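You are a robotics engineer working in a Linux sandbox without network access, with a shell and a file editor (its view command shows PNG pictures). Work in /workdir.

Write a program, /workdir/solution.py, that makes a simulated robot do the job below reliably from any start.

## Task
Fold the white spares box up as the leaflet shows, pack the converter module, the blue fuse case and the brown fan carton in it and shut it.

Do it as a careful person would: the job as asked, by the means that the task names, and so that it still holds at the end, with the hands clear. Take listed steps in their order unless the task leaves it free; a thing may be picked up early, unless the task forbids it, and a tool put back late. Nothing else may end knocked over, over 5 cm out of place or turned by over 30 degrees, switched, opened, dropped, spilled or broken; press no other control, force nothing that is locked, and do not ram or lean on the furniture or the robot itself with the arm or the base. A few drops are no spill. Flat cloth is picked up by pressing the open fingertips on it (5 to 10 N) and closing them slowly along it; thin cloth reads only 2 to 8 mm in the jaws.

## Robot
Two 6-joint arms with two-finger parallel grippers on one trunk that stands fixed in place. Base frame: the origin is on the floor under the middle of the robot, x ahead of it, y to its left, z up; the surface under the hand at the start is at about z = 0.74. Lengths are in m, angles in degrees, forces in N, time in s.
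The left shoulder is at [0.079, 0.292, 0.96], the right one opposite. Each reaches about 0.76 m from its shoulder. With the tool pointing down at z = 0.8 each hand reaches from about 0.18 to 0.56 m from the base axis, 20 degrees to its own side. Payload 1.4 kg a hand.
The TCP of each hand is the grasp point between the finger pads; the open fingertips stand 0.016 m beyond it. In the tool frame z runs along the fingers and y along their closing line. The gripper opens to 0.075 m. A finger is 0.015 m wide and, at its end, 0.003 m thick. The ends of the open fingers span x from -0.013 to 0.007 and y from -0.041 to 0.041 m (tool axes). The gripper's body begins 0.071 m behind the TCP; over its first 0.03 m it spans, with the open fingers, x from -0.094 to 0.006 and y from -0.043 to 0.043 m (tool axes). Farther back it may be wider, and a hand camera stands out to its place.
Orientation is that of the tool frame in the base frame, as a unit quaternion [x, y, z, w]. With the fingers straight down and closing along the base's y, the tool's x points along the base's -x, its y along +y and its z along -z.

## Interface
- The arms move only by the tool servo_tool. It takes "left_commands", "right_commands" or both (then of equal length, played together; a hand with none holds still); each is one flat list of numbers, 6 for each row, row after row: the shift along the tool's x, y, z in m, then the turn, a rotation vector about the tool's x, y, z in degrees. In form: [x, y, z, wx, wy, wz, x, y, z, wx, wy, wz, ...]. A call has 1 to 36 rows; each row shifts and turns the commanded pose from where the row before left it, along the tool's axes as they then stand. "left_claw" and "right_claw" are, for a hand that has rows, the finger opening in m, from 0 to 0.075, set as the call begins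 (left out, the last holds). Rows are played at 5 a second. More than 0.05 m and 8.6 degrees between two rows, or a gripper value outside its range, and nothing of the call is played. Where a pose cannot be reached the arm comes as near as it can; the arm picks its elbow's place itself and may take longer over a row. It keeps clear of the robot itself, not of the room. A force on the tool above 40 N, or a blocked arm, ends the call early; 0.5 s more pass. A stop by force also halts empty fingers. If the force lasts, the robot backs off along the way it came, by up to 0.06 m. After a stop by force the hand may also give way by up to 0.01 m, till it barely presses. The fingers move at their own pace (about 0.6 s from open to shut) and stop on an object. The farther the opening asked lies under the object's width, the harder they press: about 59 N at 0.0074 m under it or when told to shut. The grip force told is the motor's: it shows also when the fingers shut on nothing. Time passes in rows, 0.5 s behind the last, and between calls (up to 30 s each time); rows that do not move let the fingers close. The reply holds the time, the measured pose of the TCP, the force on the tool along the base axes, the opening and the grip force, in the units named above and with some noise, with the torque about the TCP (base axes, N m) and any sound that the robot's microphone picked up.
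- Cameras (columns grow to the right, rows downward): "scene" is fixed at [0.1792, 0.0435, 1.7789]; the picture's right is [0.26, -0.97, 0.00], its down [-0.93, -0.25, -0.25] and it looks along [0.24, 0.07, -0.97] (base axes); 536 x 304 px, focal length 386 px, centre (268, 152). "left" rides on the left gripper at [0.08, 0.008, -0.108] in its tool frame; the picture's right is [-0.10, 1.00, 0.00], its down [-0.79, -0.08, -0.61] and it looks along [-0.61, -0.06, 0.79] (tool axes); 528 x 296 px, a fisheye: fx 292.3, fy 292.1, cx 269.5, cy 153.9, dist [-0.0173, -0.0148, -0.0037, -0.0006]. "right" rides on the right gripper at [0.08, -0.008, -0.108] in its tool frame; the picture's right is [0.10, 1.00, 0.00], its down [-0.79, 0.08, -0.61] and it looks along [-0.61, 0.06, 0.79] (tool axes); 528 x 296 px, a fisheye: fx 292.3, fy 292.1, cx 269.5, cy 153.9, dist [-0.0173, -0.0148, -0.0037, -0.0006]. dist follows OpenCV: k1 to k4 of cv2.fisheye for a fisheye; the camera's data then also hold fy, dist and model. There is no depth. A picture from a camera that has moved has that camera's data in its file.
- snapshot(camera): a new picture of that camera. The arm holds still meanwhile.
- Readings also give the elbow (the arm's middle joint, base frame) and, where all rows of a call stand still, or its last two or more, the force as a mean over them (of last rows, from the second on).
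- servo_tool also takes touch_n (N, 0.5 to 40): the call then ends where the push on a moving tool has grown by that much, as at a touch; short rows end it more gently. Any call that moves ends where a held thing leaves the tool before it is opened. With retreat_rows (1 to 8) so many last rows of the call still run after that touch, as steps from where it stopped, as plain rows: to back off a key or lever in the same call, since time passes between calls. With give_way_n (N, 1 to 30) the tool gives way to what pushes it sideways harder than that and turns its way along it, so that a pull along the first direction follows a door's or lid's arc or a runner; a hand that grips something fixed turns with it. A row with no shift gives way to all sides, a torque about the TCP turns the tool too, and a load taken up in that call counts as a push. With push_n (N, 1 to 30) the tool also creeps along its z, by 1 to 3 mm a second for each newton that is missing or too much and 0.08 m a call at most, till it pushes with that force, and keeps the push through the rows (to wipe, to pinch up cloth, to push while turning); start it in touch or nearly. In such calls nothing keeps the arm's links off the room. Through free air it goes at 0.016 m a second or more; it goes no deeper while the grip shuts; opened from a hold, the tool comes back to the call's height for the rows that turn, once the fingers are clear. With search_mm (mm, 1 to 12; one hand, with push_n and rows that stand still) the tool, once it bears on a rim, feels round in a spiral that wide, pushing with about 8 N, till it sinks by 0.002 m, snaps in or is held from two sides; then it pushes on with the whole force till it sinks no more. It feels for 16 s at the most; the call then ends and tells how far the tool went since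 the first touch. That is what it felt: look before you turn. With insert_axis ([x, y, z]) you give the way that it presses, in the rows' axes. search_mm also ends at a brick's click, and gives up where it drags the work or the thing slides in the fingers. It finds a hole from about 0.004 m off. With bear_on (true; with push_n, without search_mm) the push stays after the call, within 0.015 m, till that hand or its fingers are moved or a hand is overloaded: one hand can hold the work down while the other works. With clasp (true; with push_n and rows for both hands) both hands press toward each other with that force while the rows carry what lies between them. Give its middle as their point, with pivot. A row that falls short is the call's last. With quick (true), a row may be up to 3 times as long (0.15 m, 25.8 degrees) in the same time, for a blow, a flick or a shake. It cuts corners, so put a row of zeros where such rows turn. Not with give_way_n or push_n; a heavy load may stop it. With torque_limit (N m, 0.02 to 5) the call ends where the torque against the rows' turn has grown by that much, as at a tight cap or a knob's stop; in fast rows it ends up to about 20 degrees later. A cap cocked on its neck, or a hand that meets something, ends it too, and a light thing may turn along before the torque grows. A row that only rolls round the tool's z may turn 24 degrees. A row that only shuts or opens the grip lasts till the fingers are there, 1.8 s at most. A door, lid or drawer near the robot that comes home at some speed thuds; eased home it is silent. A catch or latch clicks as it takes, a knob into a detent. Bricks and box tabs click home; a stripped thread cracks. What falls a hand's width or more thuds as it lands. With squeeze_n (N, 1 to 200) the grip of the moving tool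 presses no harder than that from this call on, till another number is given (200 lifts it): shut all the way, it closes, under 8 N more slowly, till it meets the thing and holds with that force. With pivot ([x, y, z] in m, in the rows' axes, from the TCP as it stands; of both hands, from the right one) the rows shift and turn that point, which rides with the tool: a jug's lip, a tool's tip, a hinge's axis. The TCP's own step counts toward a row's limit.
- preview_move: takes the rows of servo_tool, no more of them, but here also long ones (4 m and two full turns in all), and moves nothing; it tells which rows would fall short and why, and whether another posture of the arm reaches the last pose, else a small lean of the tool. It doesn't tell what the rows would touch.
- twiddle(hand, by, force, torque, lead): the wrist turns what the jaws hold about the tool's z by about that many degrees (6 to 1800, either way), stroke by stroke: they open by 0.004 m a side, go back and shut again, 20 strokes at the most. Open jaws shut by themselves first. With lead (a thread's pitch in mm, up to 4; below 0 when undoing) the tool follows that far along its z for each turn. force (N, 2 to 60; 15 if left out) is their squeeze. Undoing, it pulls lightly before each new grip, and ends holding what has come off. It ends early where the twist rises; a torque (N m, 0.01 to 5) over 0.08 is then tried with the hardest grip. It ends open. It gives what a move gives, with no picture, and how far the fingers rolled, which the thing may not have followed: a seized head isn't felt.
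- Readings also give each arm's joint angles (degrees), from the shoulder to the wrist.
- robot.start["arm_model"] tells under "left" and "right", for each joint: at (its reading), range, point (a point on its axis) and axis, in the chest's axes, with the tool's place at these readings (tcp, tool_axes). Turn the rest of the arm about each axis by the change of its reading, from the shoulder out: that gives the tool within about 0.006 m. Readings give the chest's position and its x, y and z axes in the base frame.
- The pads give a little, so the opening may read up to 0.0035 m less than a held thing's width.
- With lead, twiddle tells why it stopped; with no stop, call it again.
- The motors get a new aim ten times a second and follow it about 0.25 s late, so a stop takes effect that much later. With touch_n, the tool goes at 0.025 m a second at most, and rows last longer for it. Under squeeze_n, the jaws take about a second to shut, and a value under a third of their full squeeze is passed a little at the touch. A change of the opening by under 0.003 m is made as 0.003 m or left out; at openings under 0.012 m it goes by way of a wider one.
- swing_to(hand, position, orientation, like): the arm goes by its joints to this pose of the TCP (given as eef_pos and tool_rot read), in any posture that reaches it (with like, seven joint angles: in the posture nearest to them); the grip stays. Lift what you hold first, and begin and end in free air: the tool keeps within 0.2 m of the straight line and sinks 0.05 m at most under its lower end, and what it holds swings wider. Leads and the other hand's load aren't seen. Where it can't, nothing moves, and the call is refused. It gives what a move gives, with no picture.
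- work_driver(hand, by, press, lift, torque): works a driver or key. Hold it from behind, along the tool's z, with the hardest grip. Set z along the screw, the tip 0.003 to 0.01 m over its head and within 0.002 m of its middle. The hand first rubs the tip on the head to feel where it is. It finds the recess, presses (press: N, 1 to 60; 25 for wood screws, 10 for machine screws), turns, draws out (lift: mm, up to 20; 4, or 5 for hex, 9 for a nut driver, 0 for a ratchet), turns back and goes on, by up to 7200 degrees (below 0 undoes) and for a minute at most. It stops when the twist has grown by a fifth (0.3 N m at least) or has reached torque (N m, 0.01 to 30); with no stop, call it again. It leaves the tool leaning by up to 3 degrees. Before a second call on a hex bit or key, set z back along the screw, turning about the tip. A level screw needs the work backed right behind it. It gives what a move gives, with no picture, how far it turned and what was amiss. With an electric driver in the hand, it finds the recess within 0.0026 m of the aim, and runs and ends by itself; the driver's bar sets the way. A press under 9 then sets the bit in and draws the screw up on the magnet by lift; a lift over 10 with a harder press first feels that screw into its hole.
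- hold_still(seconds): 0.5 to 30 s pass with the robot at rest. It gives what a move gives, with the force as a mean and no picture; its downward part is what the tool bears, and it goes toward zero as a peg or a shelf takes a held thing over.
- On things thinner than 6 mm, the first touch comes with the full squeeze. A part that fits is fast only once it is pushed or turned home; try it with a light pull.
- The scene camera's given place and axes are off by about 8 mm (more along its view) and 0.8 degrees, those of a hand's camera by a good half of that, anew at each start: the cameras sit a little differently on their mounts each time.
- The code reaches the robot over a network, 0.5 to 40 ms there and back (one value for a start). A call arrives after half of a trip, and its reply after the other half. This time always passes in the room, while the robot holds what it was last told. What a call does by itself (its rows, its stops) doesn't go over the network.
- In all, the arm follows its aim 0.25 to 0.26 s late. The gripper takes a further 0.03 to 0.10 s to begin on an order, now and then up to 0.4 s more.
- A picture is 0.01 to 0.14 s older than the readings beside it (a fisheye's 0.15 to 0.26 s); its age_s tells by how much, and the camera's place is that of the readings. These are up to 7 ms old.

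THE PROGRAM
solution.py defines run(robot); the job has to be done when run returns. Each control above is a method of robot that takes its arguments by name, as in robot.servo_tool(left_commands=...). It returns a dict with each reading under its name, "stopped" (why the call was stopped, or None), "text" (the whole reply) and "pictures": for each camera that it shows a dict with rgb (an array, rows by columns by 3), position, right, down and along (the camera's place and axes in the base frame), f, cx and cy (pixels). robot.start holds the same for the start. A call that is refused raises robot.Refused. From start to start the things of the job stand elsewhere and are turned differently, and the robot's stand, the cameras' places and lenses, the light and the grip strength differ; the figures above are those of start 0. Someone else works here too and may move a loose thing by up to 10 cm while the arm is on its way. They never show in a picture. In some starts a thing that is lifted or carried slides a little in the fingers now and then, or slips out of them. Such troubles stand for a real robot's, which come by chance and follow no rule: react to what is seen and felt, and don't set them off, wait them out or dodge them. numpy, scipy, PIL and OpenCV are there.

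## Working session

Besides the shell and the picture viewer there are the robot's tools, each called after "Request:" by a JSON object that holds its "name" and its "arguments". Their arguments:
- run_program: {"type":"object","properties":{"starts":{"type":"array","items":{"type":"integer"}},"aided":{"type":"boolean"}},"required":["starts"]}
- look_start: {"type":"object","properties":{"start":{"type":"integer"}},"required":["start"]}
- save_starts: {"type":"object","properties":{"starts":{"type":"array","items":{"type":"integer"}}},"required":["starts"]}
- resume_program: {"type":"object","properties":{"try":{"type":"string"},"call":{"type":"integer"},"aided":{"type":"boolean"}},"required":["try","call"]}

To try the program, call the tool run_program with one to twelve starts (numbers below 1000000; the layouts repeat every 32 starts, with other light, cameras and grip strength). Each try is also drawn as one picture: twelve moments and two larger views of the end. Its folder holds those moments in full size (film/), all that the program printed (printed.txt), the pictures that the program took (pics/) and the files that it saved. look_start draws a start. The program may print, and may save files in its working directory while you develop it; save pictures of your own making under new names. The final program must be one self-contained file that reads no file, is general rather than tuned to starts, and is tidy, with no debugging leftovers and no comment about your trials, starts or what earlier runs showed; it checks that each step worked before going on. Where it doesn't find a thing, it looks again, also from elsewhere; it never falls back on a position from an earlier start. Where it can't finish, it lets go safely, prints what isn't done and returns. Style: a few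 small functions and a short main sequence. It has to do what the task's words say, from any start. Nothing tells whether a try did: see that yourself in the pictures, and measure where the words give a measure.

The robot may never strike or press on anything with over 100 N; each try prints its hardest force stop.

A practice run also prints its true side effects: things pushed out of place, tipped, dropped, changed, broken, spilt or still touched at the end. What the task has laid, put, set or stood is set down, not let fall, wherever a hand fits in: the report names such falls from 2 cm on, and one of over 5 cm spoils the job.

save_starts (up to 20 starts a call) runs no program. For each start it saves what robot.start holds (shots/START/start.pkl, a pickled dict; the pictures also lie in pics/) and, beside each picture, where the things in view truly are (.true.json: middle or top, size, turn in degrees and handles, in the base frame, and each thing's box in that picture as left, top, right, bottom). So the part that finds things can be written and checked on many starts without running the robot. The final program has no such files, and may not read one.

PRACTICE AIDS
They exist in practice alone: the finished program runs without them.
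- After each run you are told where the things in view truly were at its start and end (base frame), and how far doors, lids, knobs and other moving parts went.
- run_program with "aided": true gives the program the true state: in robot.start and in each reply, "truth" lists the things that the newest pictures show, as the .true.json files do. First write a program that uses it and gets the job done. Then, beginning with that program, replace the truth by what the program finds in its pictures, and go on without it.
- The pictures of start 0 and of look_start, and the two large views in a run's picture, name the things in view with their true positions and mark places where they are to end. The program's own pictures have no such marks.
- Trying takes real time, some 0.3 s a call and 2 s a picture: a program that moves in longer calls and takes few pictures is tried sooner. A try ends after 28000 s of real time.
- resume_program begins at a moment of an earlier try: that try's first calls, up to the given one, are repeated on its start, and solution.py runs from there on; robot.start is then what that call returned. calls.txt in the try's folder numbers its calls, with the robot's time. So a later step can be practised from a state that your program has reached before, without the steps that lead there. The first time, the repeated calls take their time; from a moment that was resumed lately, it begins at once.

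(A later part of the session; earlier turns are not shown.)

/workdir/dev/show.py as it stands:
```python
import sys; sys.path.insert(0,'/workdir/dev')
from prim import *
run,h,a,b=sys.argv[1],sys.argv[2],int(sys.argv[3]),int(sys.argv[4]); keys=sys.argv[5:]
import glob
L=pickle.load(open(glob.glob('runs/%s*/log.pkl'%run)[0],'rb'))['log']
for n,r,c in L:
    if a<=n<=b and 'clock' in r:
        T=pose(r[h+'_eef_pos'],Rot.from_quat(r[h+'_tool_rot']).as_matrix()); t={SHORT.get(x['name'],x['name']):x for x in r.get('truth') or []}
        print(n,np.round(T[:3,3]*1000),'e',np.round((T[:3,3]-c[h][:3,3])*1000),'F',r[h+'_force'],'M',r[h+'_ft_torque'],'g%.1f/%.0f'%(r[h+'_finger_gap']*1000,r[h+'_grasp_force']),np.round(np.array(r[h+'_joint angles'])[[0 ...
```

Request:
{"name": "resume_program", "arguments": {"try": "045_start0", "call": 431, "aided": true}}

```text
start 0: the program ran to its end; ended at 934 s after 47 calls; force stops 0; side effects: sp box front is still touched; sp box roll is still touched; sp box inner is still touched; picture: runs/053_start0/film.png
truly, at the start (base frame, m): white spares box middle [0.415, 0.133, 0.741], turned -5.0 degrees; converter module middle [0.571, -0.081, 0.749], turned -130.0 degrees; white spares box inside top [0.415, 0.135, 0.743], turned -5.0 degrees; blue fuse case middle [0.406, -0.308, 0.749], turned -120.0 degrees; brown fan carton middle [0.434, -0.145, 0.749], turned 18.0 degrees; white spares box left side middle [0.287, 0.144, 0.741], turned to 0.0 degrees (shut 90.0, open 0.0); white spares box back wall middle [0.424, 0.241, 0.741], turned to -0.0 degrees (shut 90.0, open 0.0); white spares box left back ear middle [0.297, 0.251, 0.741], turned to 0.0 degrees (shut 90.0, open 0.0); white spares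 box front wall middle [0.406, 0.025, 0.741], turned to -0.0 degrees (shut 90.0, open 0.0); white spares box left front ear middle [0.278, 0.037, 0.741], turned to -0.0 degrees (shut 90.0, open 0.0); white spares box wall top middle [0.403, -0.005, 0.741], turned to -0.0 degrees (shut 90.0, open 0.0); white spares box right side middle [0.543, 0.122, 0.741], turned to 0.0 degrees (shut 90.0, open 0.0); white spares box lid middle [0.433, 0.344, 0.741], turned to 0.0 degrees (shut 90.0, open 0.0); white spares box left lid wing middle [0.317, 0.357, 0.741], turned to 0.0 degrees (shut 90.0, open 0.0); white spares box right back ear middle [0.552, 0.229, 0.741], turned to 0.0 degrees (shut 90.0, open 0.0); white spares box inner wall middle [0.4, -0.034, 0.741], turned to -0.0 degrees (shut 90.0, open 0.0)
truly, at the end (base frame, m): white spares box middle [0.405, 0.22, 0.741], turned 0.0 degrees; converter module middle [0.571, -0.081, 0.749], turned -130.0 degrees; white spares box inside top [0.405, 0.222, 0.743], turned 0.0 degrees; blue fuse case middle [0.406, -0.308, 0.749], turned -120.0 degrees; brown fan carton middle [0.434, -0.145, 0.749], turned 18.0 degrees; white spares box wall top middle [0.404, 0.133, 0.798], turned to 2.9 degrees (shut 90.0, open 0.0); white spares box front wall middle [0.404, 0.136, 0.768], turned to 84.2 degrees (shut 90.0, open 0.0); white spares box inner wall middle [0.404, 0.132, 0.827], turned to 2.0 degrees (shut 90.0, open 0.0); white spares box left front ear middle [0.328, 0.142, 0.772], turned to 88.4 degrees (shut 90.0, open 0.0); white spares box right front ear middle [0.482, 0.141, 0.773], turned to 88.1 degrees (shut 90.0, open 0.0); white spares box left side middle [0.299, 0.221, 0.768], turned to 81.6 degrees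 (shut 90.0, open 0.0); white spares box left back ear middle [0.328, 0.302, 0.772], turned to 82.9 degrees (shut 90.0, open 0.0); white spares box back wall middle [0.405, 0.328, 0.741], turned to 0.0 degrees (shut 90.0, open 0.0); white spares box right back ear middle [0.484, 0.302, 0.773], turned to 81.9 degrees (shut 90.0, open 0.0); white spares box right side middle [0.512, 0.22, 0.768], turned to 78.2 degrees (shut 90.0, open 0.0); white spares box lid middle [0.406, 0.431, 0.741], turned to -0.0 degrees (shut 90.0, open 0.0)
truly, parts that move: white spares box left side turns from 90 (shut) to 0 (open) degrees: 0 at the start, 0 to 85.3 on the way, 81.6 at the end; white spares box back wall turns from 90 (shut) to 0 (open) degrees: -0 at the start, -0.1 to 0.3 on the way, 0 at the end; white spares box left back ear turns from 90 (shut) to 0 (open) degrees: 0 at the start, 0 to 83.2 on the way, 82.9 at the end; white spares box front wall turns from 90 (shut) to 0 (open) degrees: -0 at the start, -0 to 91.1 on the way, 84.2 at the end; white spares box left front ear turns from 90 (shut) to 0 (open) degrees: -0 at the start, -0 to 97.9 on the way, 88.4 at the end; white spares box wall top turns from 90 (shut) to 0 (open) degrees: -0 at the start, -0 to 16.8 on the way, 2.9 at the end; white spares box right side turns from 90 (shut) to 0 (open) degrees: 0 at the start, 0 to 79.7 on the way, 78.2 at the end; white spares box lid turns from 90 (shut) to 0 (open) degrees: 0 at the start, 0 to 0 on the way, -0 at the end
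[-1.3  0.7  3.2]
446 [-10.  99.   3. -52.] [ -1 -90 109] F [-1 -3  0] g0 fw 72 wt 16 iw 11 sL 84 sR 78 efL 87 efR 85 t 0
450 [-12.  70.  35. -55.] [ -5 -98  68] F [ 0 -1  0] g36 fw 71 wt 12 iw 8 sL 84 sR 78 efL 87 efR 85 t 0
454 [ -3.  38.  62. -65.] [ -3 -86  41] F [ 1 -3  1] g62 fw 84 wt 7 iw 4 sL 84 sR 78 efL 89 efR 88 t 0
457 [ -3.  36.  60. -55.] [ -2 -81  45] F [ 0 -2  3] g59 fw 89 wt 8 iw 5 sL 84 sR 78 efL 90 efR 89 t 0
459 [ -3.  33.  55. -49.] [ -1 -79  48] F [-2 -5  8] g55 fw 91 wt 8 iw 6 sL 84 sR 78 efL 96 efR 93 t 0
STOP stopped in row 1 (right hand): the held thing left the tool; the commanded pose is now the []
461 [ -3.  30.  49. -45.] [ -15 -144   -2] F [ 0 -3  8] g47 fw 42 wt 6 iw 3 sL 82 sR 78 efL 85 efR 84 t 0
463 [ -3.  27.  43. -40.] [  -4 -131   12] F [-1 -1  1] g43 fw 39 wt 6 iw 3 sL 82 sR 78 efL 85 efR 84 t 0
465 [ -3.  25.  41. -37.] [   0 -124   23] F [ 2  3 -2] g40 fw 39 wt 6 iw 3 sL 82 sR 78 efL 85 efR 84 t 0
#### state 465 
466 [ -3.  25.  41. -37.] [   0 -124   24] F [ 0  0 -1] g40 fw 39 wt 6 iw 3 sL 82 sR 78 efL 85 efR 84 t 0
#### state 466 
468 [ -3.  24.  38. -29.] [   0 -121   29] F [-1  0  0] g37 fw 43 wt 6 iw 4 sL 82 sR 78 efL 85 efR 84 t 0
470 [ -3.  22.  33. -23.] [   0 -123   24] F [0 0 1] g34 fw 44 wt 6 iw 4 sL 82 sR 78 efL 85 efR 84 t 0
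472 [ -3.  21.  26. -15.] [  -1 -122   22] F [-2 -4  0] g26 fw 50 wt 7 iw 4 sL 82 sR 78 efL 85 efR 84 t 0
474 [-3. 21. 21. -9.] [   0 -120   26] F [-2 -1  2] g20 fw 54 wt 9 iw 6 sL 82 sR 78 efL 85 efR 84 t 0
#### state 475 
476 [0 0] [  0 -93  36] F [-1  0  3] g3 fw 84 wt 3 iw 2 sL 82 sR 78 efL 88 efR 88 t 0
477 [0 0] [  0 -94  36] F [1 3 3] g3 fw 84 wt 3 iw 2 sL 82 sR 78 efL 88 efR 88 t 0
#### state 478
```

```bash
cd /workdir; python3 dev/show.py 045 left 404 416 | cut -c1-170; python3 dev/show.py 053 left 431 436| cut -c1-170; python3 dev/show.py 053 right 441 462 fw wt| cut -c1-190; head -12 runs/045_start0/printed.txt | cut -c1-220
```

```text
404 [397. 224. 766.] e [ 1. -1. -1.] F [-1.1, 0.7, 1.3] M [0.03, 0.01, -0.06] g0.0/40 [  6  38 107  32  76   1]
405 [394. 224. 764.] e [-1. -1. -3.] F [-3.1, 0.3, 0.2] M [0.02, -0.04, 0.01] g0.0/40 [  6  38 107  32  76   1]
406 [396. 224. 756.] e [ 1. -2.  3.] F [0.1, 1.3, 1.8] M [-0.01, 0.0, -0.01] g0.0/40 [  6  39 107  30  76   1]
407 [395. 226. 753.] e [ 15. -20.  39.] F [-0.3, -0.8, 21.8] M [-0.06, 0.1, 0.04] g0.0/40 [  6  40 107  30  76   1]
409 [395. 225. 753.] e [ 14. -21.  39.] F [-0.5, -0.1, 22.3] M [-0.08, 0.04, 0.04] g0.0/40 [  6  40 107  30  76   1]
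410 [395. 225. 753.] e [ 14. -21.  39.] F [0.3, 1.3, 22.5] M [-0.14, 0.0, 0.02] g0.0/40 [  6  40 107  30  76   1]
412 [395. 225. 753.] e [ 14. -21.  39.] F [-1.0, 0.1, 21.7] M [-0.1, 0.01, -0.01] g0.0/40 [  6  40 107  30  76   1]
413 [395. 225. 753.] e [ 14. -21.  39.] F [-0.1, 0.3, 22.0] M [-0.08, 0.0, -0.02] g0.0/40 [  6  40 107  30  76   1]
414 [395. 225. 753.] e [ 14. -21.  39.] F [-0.1, -0.1, 22.6] M [-0.11, 0.07, 0.04] g0.0/40 [  6  40 107  30  76   1]
415 [392. 223. 757.] e [ 12. -23.  44.] F [0.1, -0.4, 0.5] M [-0.06, 0.05, 0.0] g0.0/40 [  6  39 107  31  75   1]
416 [394. 224. 756.] e [ 14. -22.  43.] F [0.0, 0.3, 1.6] M [0.02, 0.07, 0.01] g0.0/40 [  6  39 107  31  76   1]
432 [396. 225. 756.] e [ 15. -22.  44.] F [-1.3, 0.7, 3.2] M [0.01, -0.01, 0.02] g0.0/40 [  6  39 107  31  76   1]
434 [396. 225. 756.] e [ 15. -22.  44.] F [-1.5, 0.6, 3.5] M [-0.05, 0.02, 0.03] g0.0/40 [  6  39 107  31  76   1]
436 [396. 225. 756.] e [ 15. -22.  44.] F [-1.2, 0.3, 3.0] M [-0.02, 0.02, 0.03] g0.0/40 [  6  39 107  31  76   1]
441 [376.  41. 846.] e [ -3. -10. -14.] F [-0.5, -1.9, -3.4] M [0.01, -0.07, 0.03] g0.0/43 [ 34  29 129 -32  65  60] fw=37.3 wt=14.7
442 [376.  51. 854.] e [ -3. -10. -15.] F [1.1, -1.0, -2.4] M [-0.02, -0.03, 0.02] g0.0/43 [ 35  29 127 -31  66  61] fw=43.6 wt=15.7
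443 [376.  61. 860.] e [ -3. -11. -16.] F [-1.9, -3.1, -1.2] M [0.0, -0.03, 0.07] g0.0/43 [ 37  29 126 -30  67  62] fw=50.4 wt=15.7
444 [377.  71. 867.] e [ -2. -11. -17.] F [-1.6, -2.4, -0.5] M [0.01, -0.08, 0.03] g0.0/43 [ 38  28 124 -28  68  62] fw=56.9 wt=15.7
445 [379.  86. 880.] e [ 1. -9. -8.] F [-1.6, -3.0, 0.6] M [-0.03, 0.04, 0.02] g0.0/43 [ 39  28 122 -28  68  64] fw=65.7 wt=15.7
446 [378. 100. 883.] e [ 3. -7. -2.] F [-0.7, -3.2, 0.0] M [0.0, -0.03, 0.04] g0.0/44 [ 41  29 120 -28  70  65] fw=72.3 wt=15.6
447 [376. 101. 873.] e [ 3. -6. -0.] F [0.1, -2.2, 0.7] M [-0.01, 0.03, 0.0] g14.1/1 [ 41  31 120 -29  70  66] fw=70.9 wt=16.8
448 [376. 102. 866.] e [ 3. -5. -0.] F [-0.5, -1.8, 2.4] M [-0.11, 0.01, -0.01] g24.3/1 [ 41  32 120 -31  69  66] fw=72.1 wt=14.7
449 [374. 101. 856.] e [ 2. -7. -4.] F [0.1, -1.3, 1.0] M [-0.04, 0.04, 0.01] g35.2/1 [ 41  34 121 -34  69  67] fw=71.2 wt=12.0
450 [374. 101. 856.] e [ 1. -8. -7.] F [0.0, -1.5, 0.1] M [-0.1, 0.0, -0.01] g35.5/1 [ 41  34 121 -34  68  67] fw=71.2 wt=12.0
451 [376. 105. 852.] e [ 3. -8. -8.] F [-0.7, -2.4, 2.3] M [-0.16, 0.01, -0.01] g44.5/1 [ 41  37 122 -41  68  68] fw=74.6 wt=10.6
452 [376. 112. 856.] e [ 5. -5.  0.] F [0.3, -2.3, 2.0] M [-0.11, 0.05, 0.02] g52.5/0 [ 40  39 122 -48  65  71] fw=82.8 wt=8.5
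453 [375. 113. 846.] e [ 6. -5.  0.] F [-0.3, -2.3, 1.6] M [-0.19, -0.03, 0.0] g62.1/2 [ 40  43 122 -55  64  73] fw=83.6 wt=6.9
454 [374. 113. 845.] e [ 6. -5.  2.] F [0.5, -2.6, 1.1] M [-0.24, 0.0, 0.0] g62.1/3 [ 40  43 122 -55  64  74] fw=83.7 wt=6.6
455 [375. 117. 846.] e [ 6. -4.  6.] F [-0.2, -3.1, 2.3] M [-0.08, -0.05, 0.05] g61.8/2 [ 41  41 121 -48  66  71] fw=83.8 wt=8.6
456 [376. 125. 846.] e [ 7.  0. 12.] F [-0.2, -2.7, 2.7] M [-0.07, -0.03, 0.07] g59.5/4 [ 43  40 118 -39  69  68] fw=89.2 wt=7.2
457 [377. 125. 846.] e [ 8.  4. 18.] F [0.0, -1.9, 3.1] M [0.01, -0.05, 0.08] g59.2/3 [ 43  39 117 -38  69  68] fw=89.1 wt=7.5
458 [378. 129. 846.] e [ 9.  9. 30.] F [0.5, -2.4, 4.1] M [-0.07, -0.04, 0.09] g55.0/4 [ 44  38 114 -30  72  65] fw=91.1 wt=7.4
459 [378. 129. 845.] e [10. 14. 39.] F [-2.2, -4.5, 8.2] M [-0.12, -0.11, 0.08] g55.4/6 [ 44  38 114 -29  72  65] fw=91.0 wt=7.8
460 [382. 135. 852.] e [15. 25. 62.] F [0.7, -0.9, 0.5] M [-0.02, 0.0, 0.04] g47.4/0 [ 44  38 110 -24  74  63] fw=75.1 wt=6.4
461 [367. 111. 788.] e [ 4.  8. 16.] F [-0.5, -2.9, 7.7] M [-0.25, 0.1, -0.01] g47.0/0 [ 46  42 111 -17  81  63] fw=41.9 wt=6.4
462 [372. 115. 794.] e [-1. -1.  3.] F [-1.1, -0.5, 0.2] M [0.02, 0.0, -0.05] g43.2/0 [ 46  41 108 -14  82  61] fw=38.9 wt=6.4
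(25.0, 'left', (-25, -134.5, 0), [-1, 0, 0], 0, 38, 69, 108, [30, 44, 100, 24, 69, 32])
400 squeezed 1.0 5.5 65 top (41.8, 39.4, 52) rest 8.8
fw -0 wt 6 iw 3 sL 85 sR 85 efL 84 efR 68
hold margin [54.799  0.07   0.126]
fw 0 wt 6 iw 3 sL 85 sR 85 efL 84 efR 68
#### state 408 
414 [0 0] [ -10 -216   -5] F [-2 -2  4] g75 fw 0 wt 6 iw 3 sL 85 sR 85 efL 84 efR 68 t 0
STOP stopped in row 2 (right hand): the force on the tool passed its limit at 40 N (the reading []
415 [0 0] [  -4 -203   -4] F [ 2  1 -2] g75 fw 0 wt 6 iw 3 sL 85 sR 85 efL 84 efR 68 t 0
417 [-96.  12.  75. -58.] [  -8 -182    8] F [ 0  0 -2] g75 fw 3 wt 8 iw 6 sL 85 sR 85 efL 84 efR 68 t 0
420 [-87.  31.  75. -58.] [  -6 -173   30] F [ 1 -1  1] g75 fw 10 wt 13 iw 9 sL 85 sR 85 efL 84 efR 68 t 0
423 [-77.  53.  75. -58.] [  -4 -161   53] F [ 0 -3 -2] g75 fw 20 wt 17 iw 12 sL 85 sR 84 efL 84 efR 68 t 1
```

```bash
cd /workdir && ls dev runs | head -120
```

```text
dev:
__pycache__
act.py
base.py
bundle.py
cal.py
colfit.py
colfit2.py
colfit3.py
kin1.py
maps.py
mont.py
ortho.py
plan.py
prim.py
rig.py
scan.py
show.py
stiff.py
t2.py
tips.py

runs:
003_start10
004_start0
005_start0
006_start0
007_start0
008_start0
009_start0
010_start0
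011_start0
012_start0
013_start0
014_start0
015_start0
016_start0
017_start0
018_start0
019_start0
020_start0
021_start0
022_start0
023_start0
024_start0
025_start0
026_start0
027_start0
028_start0
029_start0
030_start0
031_start0
032_start0
033_start0
034_start0
035_start0
036_start0
037_start0
038_start0
039_start0
040_start0
041_start0
042_start0
043_start0
044_start0
045_start0
046_start0
047_start0
048_start0
049_start0
050_start0
051_start0
052_start0
053_start0
```

```bash
cd /workdir && cat dev/base.py dev/rig.py dev/cal.py
```

```text
import time, pickle
import numpy as np, cv2
from scipy.spatial.transform import Rotation as Rot
np.set_printoptions(precision=4, suppress=True, linewidth=170)

def unit(v):
    v = np.asarray(v, float); return v / np.linalg.norm(v)
def rot(axis, deg):
    return Rot.from_rotvec(unit(axis) * np.radians(deg)).as_matrix()
def pose(p, R):
    T = np.eye(4); T[:3, :3] = R; T[:3, 3] = p; return T
def inv(T):
    return pose(-T[:3, :3].T @ T[:3, 3], T[:3, :3].T)
def frame(z, x):
    z = unit(z); x = np.asarray(x, float); x = unit(x - z * (x @ z))
    return np.column_stack([x, np.cross(z, x), z])
def angle(Ra, Rb):
    return np.degrees(np.linalg.norm(Rot.from_matrix(Ra.T @ Rb).as_rotvec()))
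DOWN = np.diag([-1., 1, -1])

class Arm:
    def __init__(s, m, chest):
        k = [0, 1, 3, 4, 5, 6]
        s.at = np.array(m['at'])[k]; s.rng = np.array(m['range'])[k]
        s.pt = np.array(m['point'])[k] + chest; s.ax = np.array([unit(np.array(m['axis'])[i]) for i in k])
        s.T0 = pose(np.array(m['tcp']) + chest, Rot.from_matrix(np.array(m['tool_axes']).T).as_matrix())
    def chain(s, q):
        T = np.eye(4); pts = []; axs = []
        Rs = Rot.from_rotvec(s.ax * np.radians(np.asarray(q) - s.at)[:, None]).as_matrix()
        for R, p, a in zip(Rs, s.pt, s.ax):
            pts.append(T[:3, :3] @ p + T[:3, 3]); axs.append(T[:3, :3] @ a)
            T = T @ pose(p - R @ p, R)
        return T @ s.T0, np.array(pts), np.array(axs)
    def fk(s, q): return s.chain(q)[0]
    def jac(s, q):
        T, pts, axs = s.chain(q)
        return T, np.vstack([np.cross(axs, T[:3, 3] - pts).T, axs.T])
    def ik(s, T, q=None, n=40):
        q = np.array(s.at if q is None else q, float); W = np.array([1, 1, 1, .2, .2, .2])
        for _ in range(n):
            F, J = s.jac(q)
            e = np.r_[T[:3, 3] - F[:3, 3], Rot.from_matrix(T[:3, :3] @ F[:3, :3].T).as_rotvec()] * W
            if np.linalg.norm(e) < 1e-4: break
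            J = J * W[:, None]
            d = np.degrees(np.linalg.solve(J.T @ J + 1e-4 * np.eye(6), J.T @ e))
            q = np.clip(q + d * min(1, 25 / np.abs(d).max()), s.rng[:, 0], s.rng[:, 1])
        return q, np.linalg.norm(e)
from base import *
SHORT={'white spares box left side':'sL','white spares box right side':'sR','white spares box left front ear':'efL','white spares box right front ear':'efR',
'white spares box left back ear':'ebL','white spares box right back ear':'ebR','white spares box front wall':'fw','white spares box wall top':'wt','white spares box inner wall':'iw',
'white spares box back wall':'bw','white spares box lid':'lid','white spares box left lid wing':'wL','white spares box right lid wing':'wR','white spares box lid flap':'fl'}
H=('left','right')
def rays(pic, uv):
    uv=np.atleast_2d(np.asarray(uv,float))
    x=(uv[:,0]-pic['cx'])/pic['f']; y=(uv[:,1]-pic['cy'])/pic.get('fy',pic['f'])
    if pic.get('model')=='fisheye':
        k=pic['dist']; rd=np.hypot(x,y)+1e-12; t=rd.copy()
        for _ in range(8): t=rd/(1+k[0]*t**2+k[1]*t**4+k[2]*t**6+k[3]*t**8)
        return np.c_[x/rd*np.sin(t),y/rd*np.sin(t),np.cos(t)]
    d=np.c_[x,y,np.ones_like(x)]; return d/np.linalg.norm(d,axis=1,keepdims=True)
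def campose(pic):
    return pose(pic['position'],Rot.from_matrix(np.column_stack([pic['right'],pic['down'],pic['along']])).as_matrix())
def project(pic, C, P):
    X=(np.atleast_2d(P)-C[:3,3])@C[:3,:3]
    if pic.get('model')=='fisheye':
        k=pic['dist']; r=np.hypot(X[:,0],X[:,1])+1e-12; t=np.minimum(np.arctan2(r,X[:,2]),1.45)
        s=t*(1+k[0]*t**2+k[1]*t**4+k[2]*t**6+k[3]*t**8)/r
    else: s=1/np.maximum(X[:,2],1e-3)
    return np.c_[X[:,0]*s*pic['f']+pic['cx'],X[:,1]*s*pic.get('fy',pic['f'])+pic['cy']]
def onplane(pic,C,uv,z):
    d=rays(pic,uv)@C[:3,:3].T
    return C[:3,3]+d*((z-C[2,3])/d[:,2])[:,None]

class Rig:
    def __init__(s, robot, state=None):
        s.robot=robot; s.r=robot.start; s.n=0; s.log=[]; s.pics=[]; s.truth={}
        if state:
            s.__dict__.update(pickle.load(open(state,'rb'))); s.r=robot.start
        else:
            s.arm={h:Arm(robot.start['arm_model'][h],np.array(robot.start['chest position'])) for h in H}
            s.cmd={h:s.T(h) for h in H}
        s.take(s.r)
    def save(s,tag=''):
        pickle.dump({k:v for k,v in s.__dict__.items() if k not in('robot','r','pics','log')},open('state_%d.pkl'%s.n,'wb'))
        print('#### state',s.n,tag)
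    def dump(s):
        pickle.dump(dict(log=s.log,pics=s.pics),open('log.pkl','wb'))
    def take(s,r):
        if 'clock' in r: s.r=r
        for t in r.get('truth') or []: s.truth[SHORT.get(t['name'],t['name'])]=t
        s.log.append((s.n,{k:v for k,v in r.items() if k not in('pictures','text')},{h:s.cmd[h].copy() for h in H}))
    def call(s,name,**kw):
        r=getattr(s.robot,name)(**kw); s.n+=1; s.take(r); return r
    def T(s,h): return pose(s.r[h+'_eef_pos'],Rot.from_quat(s.r[h+'_tool_rot']).as_matrix())
    def q(s,h): return np.array(s.r[h+'_joint angles'])[[0,1,3,4,5,6]]
    def F(s,h): return np.array(s.r.get(h+'_mean force',s.r[h+'_force']))
    def snap(s,c,tag=''):
        r=s.call('snapshot',camera=c); p=dict(r['pictures'][c]); p.update(cam=c,n=s.n,tag=tag,truth=dict(s.truth))
        if c in H: p.update(T=s.T(c),q=s.q(c))
        p['Ts']={h:s.T(h) for h in H}; p['qs']={h:s.q(h) for h in H}
        s.pics.append(p); return p
    def angles(s):
        now={t['name'] for t in s.log[-1][1].get('truth') or []}
        return ' '.join('%s=%.1f'%(k,t['now']) for k,t in s.truth.items() if 'now' in t and abs(t['now'])>0.15 and t['name'] in now)
    def go(s,left=None,right=None,step=0.03,turn=7,still=0,**kw):
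        ways={h:([w] if isinstance(w,np.ndarray) else list(w)) for h,w in zip(H,(left,right)) if w is not None}
        L=max(len(w) for w in ways.values())
        rows={h:[] for h in ways}; cur={h:s.cmd[h] for h in ways}; ps={h:[] for h in ways}
        for i in range(L):
            tg={h:w[min(i,len(w)-1)] for h,w in ways.items()}
            n=max(1,max(int(np.ceil(max(np.linalg.norm(tg[h][:3,3]-cur[h][:3,3])/step,angle(tg[h][:3,:3],cur[h][:3,:3])/turn)-1e-6)) for h in ways))
            for h in ways:
                A=cur[h]; v=Rot.from_matrix(A[:3,:3].T@tg[h][:3,:3]).as_rotvec()
                for k in range(1,n+1):
                    B=pose(A[:3,3]+(tg[h][:3,3]-A[:3,3])*k/n,A[:3,:3]@Rot.from_rotvec(v*k/n).as_matrix())
                    D=inv(cur[h])@B; rows[h].append(np.r_[D[:3,3],np.degrees(Rot.from_matrix(D[:3,:3]).as_rotvec())]); cur[h]=B; ps[h].append(B)
        for h in ways: rows[h]+=[np.zeros(6)]*still; ps[h]+=[ps[h][-1]]*still
        N=len(next(iter(rows.values())))
        for a in range(0,N,36):
            for h in ways: s.cmd[h]=ps[h][min(a+36,N)-1]
            r=s.call('servo_tool',**{h+'_commands':[float(x) for x in np.ravel(rows[h][a:a+36])] for h in ways},**kw)
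            short=[k[:5]+': '+v for k,v in r.items() if 'out of reach' in k]
            if r['stopped'] or short:
                print('STOP',(r['stopped'] or '')[:90],short)
                if short and getattr(s,'strict',True): raise RuntimeError('short')
                for h in ways: s.cmd[h]=s.T(h)
                break
        return r
    def say(s,tag,hs=H):
        o='[%d] %s '%(s.n,tag)
        for h in hs:
            T=s.T(h); o+='| %s p%s e%s a%.1f F%s g%.1f '%(h[0],np.round(T[:3,3]*1000,1),np.round((T[:3,3]-s.cmd[h][:3,3])*1000,1),angle(T[:3,:3],s.cmd[h][:3,:3]),np.round(s.F(h),1),s.r[h+'_finger_gap']*1000)
        print(o,'|',s.angles())
from rig import *
from tips import find_tips
from scipy.optimize import least_squares
from scipy.ndimage import map_coordinates
def D(x): return pose(x[:3],Rot.from_rotvec(x[3:]).as_matrix())
def lg(T): return np.r_[T[:3,3],Rot.from_matrix(T[:3,:3]).as_rotvec()]
def app(T,P): return np.asarray(P)@T[:3,:3].T+T[:3,3]
SEG={'iw':[[(0,-193.3),(33,-193.3)],[(41,-196.2),(69,-196.2)],[(77,-193.3),(93,-193.3)],[(96.3,-189),(98.8,-143)]],
'ef':[[(107,-138.9),(141,-138.9)],[(144.2,-136.1),(151.5,-121.7)],[(153,-117),(153,-82)]],'s':[[(155,-75),(155,75)]],
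'eb':[[(153.1,82),(153.1,115)],[(152.4,120.2),(144.5,135.9)],[(140,138.7),(108,138.7)]],
'w':[[(108.4,144.5),(119.9,154)],[(121.9,156.3),(130.6,168.5)],[(133,172.4),(140.6,187.2)],[(142.6,193),(142.6,261)],[(140.3,265.8),(101.3,281.2)]],
'fl':[[(92.4,291.2),(81.9,330.8)],[(79,334.2),(0,334.2)]],'base':[[(72,-77.9),(40,-77.9)],[(40,-73.3),(72,-73.3)],[(37.7,-76.5),(37.7,-74.7)],[(74.5,-74.7),(74.5,-76.5)]]}
def samples():
    S=[];N=[]
    for k,v in SEG.items():
        for a,b in np.array(v,float)/1000:
            n=max(2,int(np.linalg.norm(b-a)/0.004)); d=unit(b-a)
            for t in np.linspace(0,1,n):
                p=a+(b-a)*t
                for m in (1,-1): S.append((p[0]*m,p[1],0.003,d[1]*m,-d[0],0)); N.append(k+('' if k in('iw','fl','base') else 'R' if m>0 else 'L'))
    return np.array(S),np.array(N)
S,SN=samples()
def meas(p,C,P,Nn,R):
    u=project(p,C,P); t=project(p,C,P+0.001*np.cross([0,0,1],Nn))-u; o=project(p,C,P+0.001*Nn)-u
    n=np.c_[t[:,1],-t[:,0]]; n/=np.linalg.norm(n,axis=1,keepdims=True)+1e-12; n*=np.sign((n*o).sum(1))[:,None]
    k=np.arange(-R-3,R+3.01,0.5); U=u[:,None]+n[:,None]*k[None,:,None]
    im=p['rgb'].astype(float); f=lambda c:map_coordinates(im[:,:,c],[U[...,1],U[...,0]],order=1,cval=np.nan)
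    b=f(2); r=f(0)
    gr=np.nan_to_num(b[:,4:-8]-b[:,8:-4])
    sc=gr*np.exp(-0.5*(k[6:-6]/R/1.2)**2)
    j=np.clip(sc.argmax(1),1,gr.shape[1]-2); I=np.arange(len(j))
    a0,a1,a2=gr[I,j-1],gr[I,j],gr[I,j+1]; off=k[6+j]+0.5*np.clip(0.5*(a0-a2)/(a0-2*a1+a2-1e-9),-1,1)
    ok=(a1>35)&(b[I,j+1]>120)&(r[I,j+10]>b[I,j+10]*1.25)&(r[I,j+10]>70)
    return ok,u+n*off[:,None],n
def fitcam(p,C,Rs=(25,18,12,8,5,3,2.5),skip=()):
    """C: camera pose in the box frame"""
    s=S[~np.isin(SN,skip)]; x=np.zeros(6)
    for R in Rs:
        ok,m,n=meas(p,C@D(x),s[:,:3],s[:,3:],R)
        r=least_squares(lambda x:np.r_[((project(p,C@D(x),s[ok,:3])-m[ok])*n[ok]).sum(1),x[:3]*R*20,x[3:]*R*4],x,loss='cauchy',f_scale=R/5); x=r.x
    return C@D(x),int((np.abs(r.fun)<0.6).sum())
TIP=np.array([[.0072,-.0386,.012],[.0072,.0386,.012]])
def mount(ps):
    p=ps[0]; Ms=np.array([lg(inv(q['T'])@campose(q)) for q in ps]); M=D(Ms.mean(0))
    t=find_tips(np.max([q['rgb'].max(2) for q in ps],0),p,M)
    r=least_squares(lambda x:(project(p,M,TIP+x)-t[:,:2]).ravel(),np.zeros(3)); M[:3,3]-=r.x
    return M
def truebox(g):
    t=g.truth; b=t['white spares box']; c=np.array(b['centre']); c[2]=0.74
    if abs(t['bw']['now'])<0.5 and abs(t['lid']['now'])<0.5: d=np.array(t['lid']['centre'])-np.array(t['fw']['pivot'])
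    else: d=np.array(t['bw']['pivot'])-np.array(t['fw']['pivot'])
    return pose(c,rot([0,0,1],np.degrees(np.arctan2(d[1],d[0]))-90))
def calibrate(g,h,ps,B):
    A=g.arm[h]; M=mount(ps); obs=[]; dq=np.zeros(6)
    for p in ps:
        T=A.fk(p['q']+dq)@inv(A.fk(p['q']))@p['T']
        C,n=fitcam(p,inv(B)@T@M); obs.append((p['q'],p['T'],B@C@inv(M)))
        def res(v):
            o=[]
            for q,T,X in obs:
                e=lg(inv(X)@A.fk(q+v)@inv(A.fk(q))@T); o.append(np.r_[e[:3]*1000,e[3:]*57.3*3])
            return np.r_[np.ravel(o),v/3]
        r=least_squares(res,dq); dq=r.x
    print(h,'dq',np.round(dq,2),'rms',np.round(r.fun[:-6].reshape(-1,6).std(0),1))
    g.__dict__.setdefault('dq',{})[h]=dq; g.__dict__.setdefault('M',{})[h]=M
def true(g,h):
    A=g.arm[h]; q=g.q(h); return A.fk(q+g.dq[h])@inv(A.fk(q))@g.T(h)
KP=np.array([80,80,80,10,10,10.])
def aim(g,h,T,q0=None):
    F=None
    if isinstance(T,tuple): T,F=T
    A=g.arm[h]; A2=A.rng; A.rng=A2+g.dq[h][:,None]
    q,e=A.ik(T,(g.q(h) if q0 is None else q0)+g.dq[h]); A.rng=A2
    if e>5e-4 or (np.abs(q-g.dq[h]-A2.mean(1))>np.diff(A2,axis=1)[:,0]/2-1.5).any(): print('UNREACH',h,np.round(T[:3,3],3),np.round(q-g.dq[h]),round(e,4))
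    if F is not None:
        F=g.B[:3,:3]@F; J=A.jac(q)[1]; q=q+np.degrees(J.T@np.r_[F,np.cross(T[:3,2]*0.016,F)]/KP)
    return A.fk(q-g.dq[h])
def tool(g,tip,z,x,pt=(0,0,0.016)):
    """pose of the TCP with tool point pt at tip (mm, box frame)"""
    R=frame(z,x); return g.B@pose(np.array(tip)/1000-R@np.array(pt),R)
def mv(g,left=None,right=None,**kw):
    f=lambda h,w: None if w is None else [aim(g,h,T) for T in (w if isinstance(w,list) else [w])]
    return g.go(f('left',left),f('right',right),**kw)
def rep(g,tag,hs=H):
    o='[%d] %s '%(g.n,tag); B=truebox(g)
    for h in hs:
        T=inv(B)@true(g,h); o+='| %s tip%s e%s F%s g%.1f '%(h[0],np.round(app(T,[0,0,.016])*1000,1),np.round(B[:3,:3].T@(g.T(h)[:3,3]-g.cmd[h][:3,3])*1000,1),np.round(B[:3,:3].T@g.F(h),1),g.r[h+'_finger_gap']*1000)
    b=g.truth['white spares box']; d=inv(g.B)@B
    print(o,'| box',np.round(d[:2,3]*1000),'%.1f t%s |'%(np.degrees(np.arctan2(d[1,0],d[0,0])),b['tilt']),g.angles(),*[v for k,v in g.r.items() if 'sound' in k or 'hear' in k])
def resume(robot,run,n,state='/workdir/runs/006_start0/state_24.pkl'):
    g=Rig(robot,state); g.n=n
    g.cmd=[c for k,r,c in pickle.load(open('/workdir/runs/%s/log.pkl'%run,'rb'))['log'] if k==n][-1]
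    return g
def rep(g,tag,hs=H):
    o='[%d] %s '%(g.n,tag); B=truebox(g)
    for h in hs:
        T=inv(B)@true(g,h); o+='| %s tip%s F%s g%.1f '%(h[0],np.round(app(T,getattr(g,'pt',{}).get(h,[0,0,.0154]))*1000,1),np.round(B[:3,:3].T@g.F(h),1),g.r[h+'_finger_gap']*1000)
    b=g.truth['white spares box']; d=inv(g.B)@B
    print(o,'| box',np.round(d[:2,3]*1000),'%.1f t%s |'%(np.degrees(np.arctan2(d[1,0],d[0,0])),b['tilt']),g.angles(),*[v for k,v in g.r.items() if 'sound' in k or 'hear' in k])
def track(g,h,Ts,gain=0.8,cap=(6,6,5,22,22,8),off=None,**kw):
    """closed loop along true poses; returns the joint offset reached"""
    A=g.arm[h]; off=np.zeros(6) if off is None else off
    for T in Ts:
        q,e=A.ik(T,g.q(h)+g.dq[h]); q=q-g.dq[h]
        g.go(**{h:A.fk(q+off)},**kw)
        off=np.clip(off+gain*(q-g.q(h)),-np.array(cap),cap)
    return off
```

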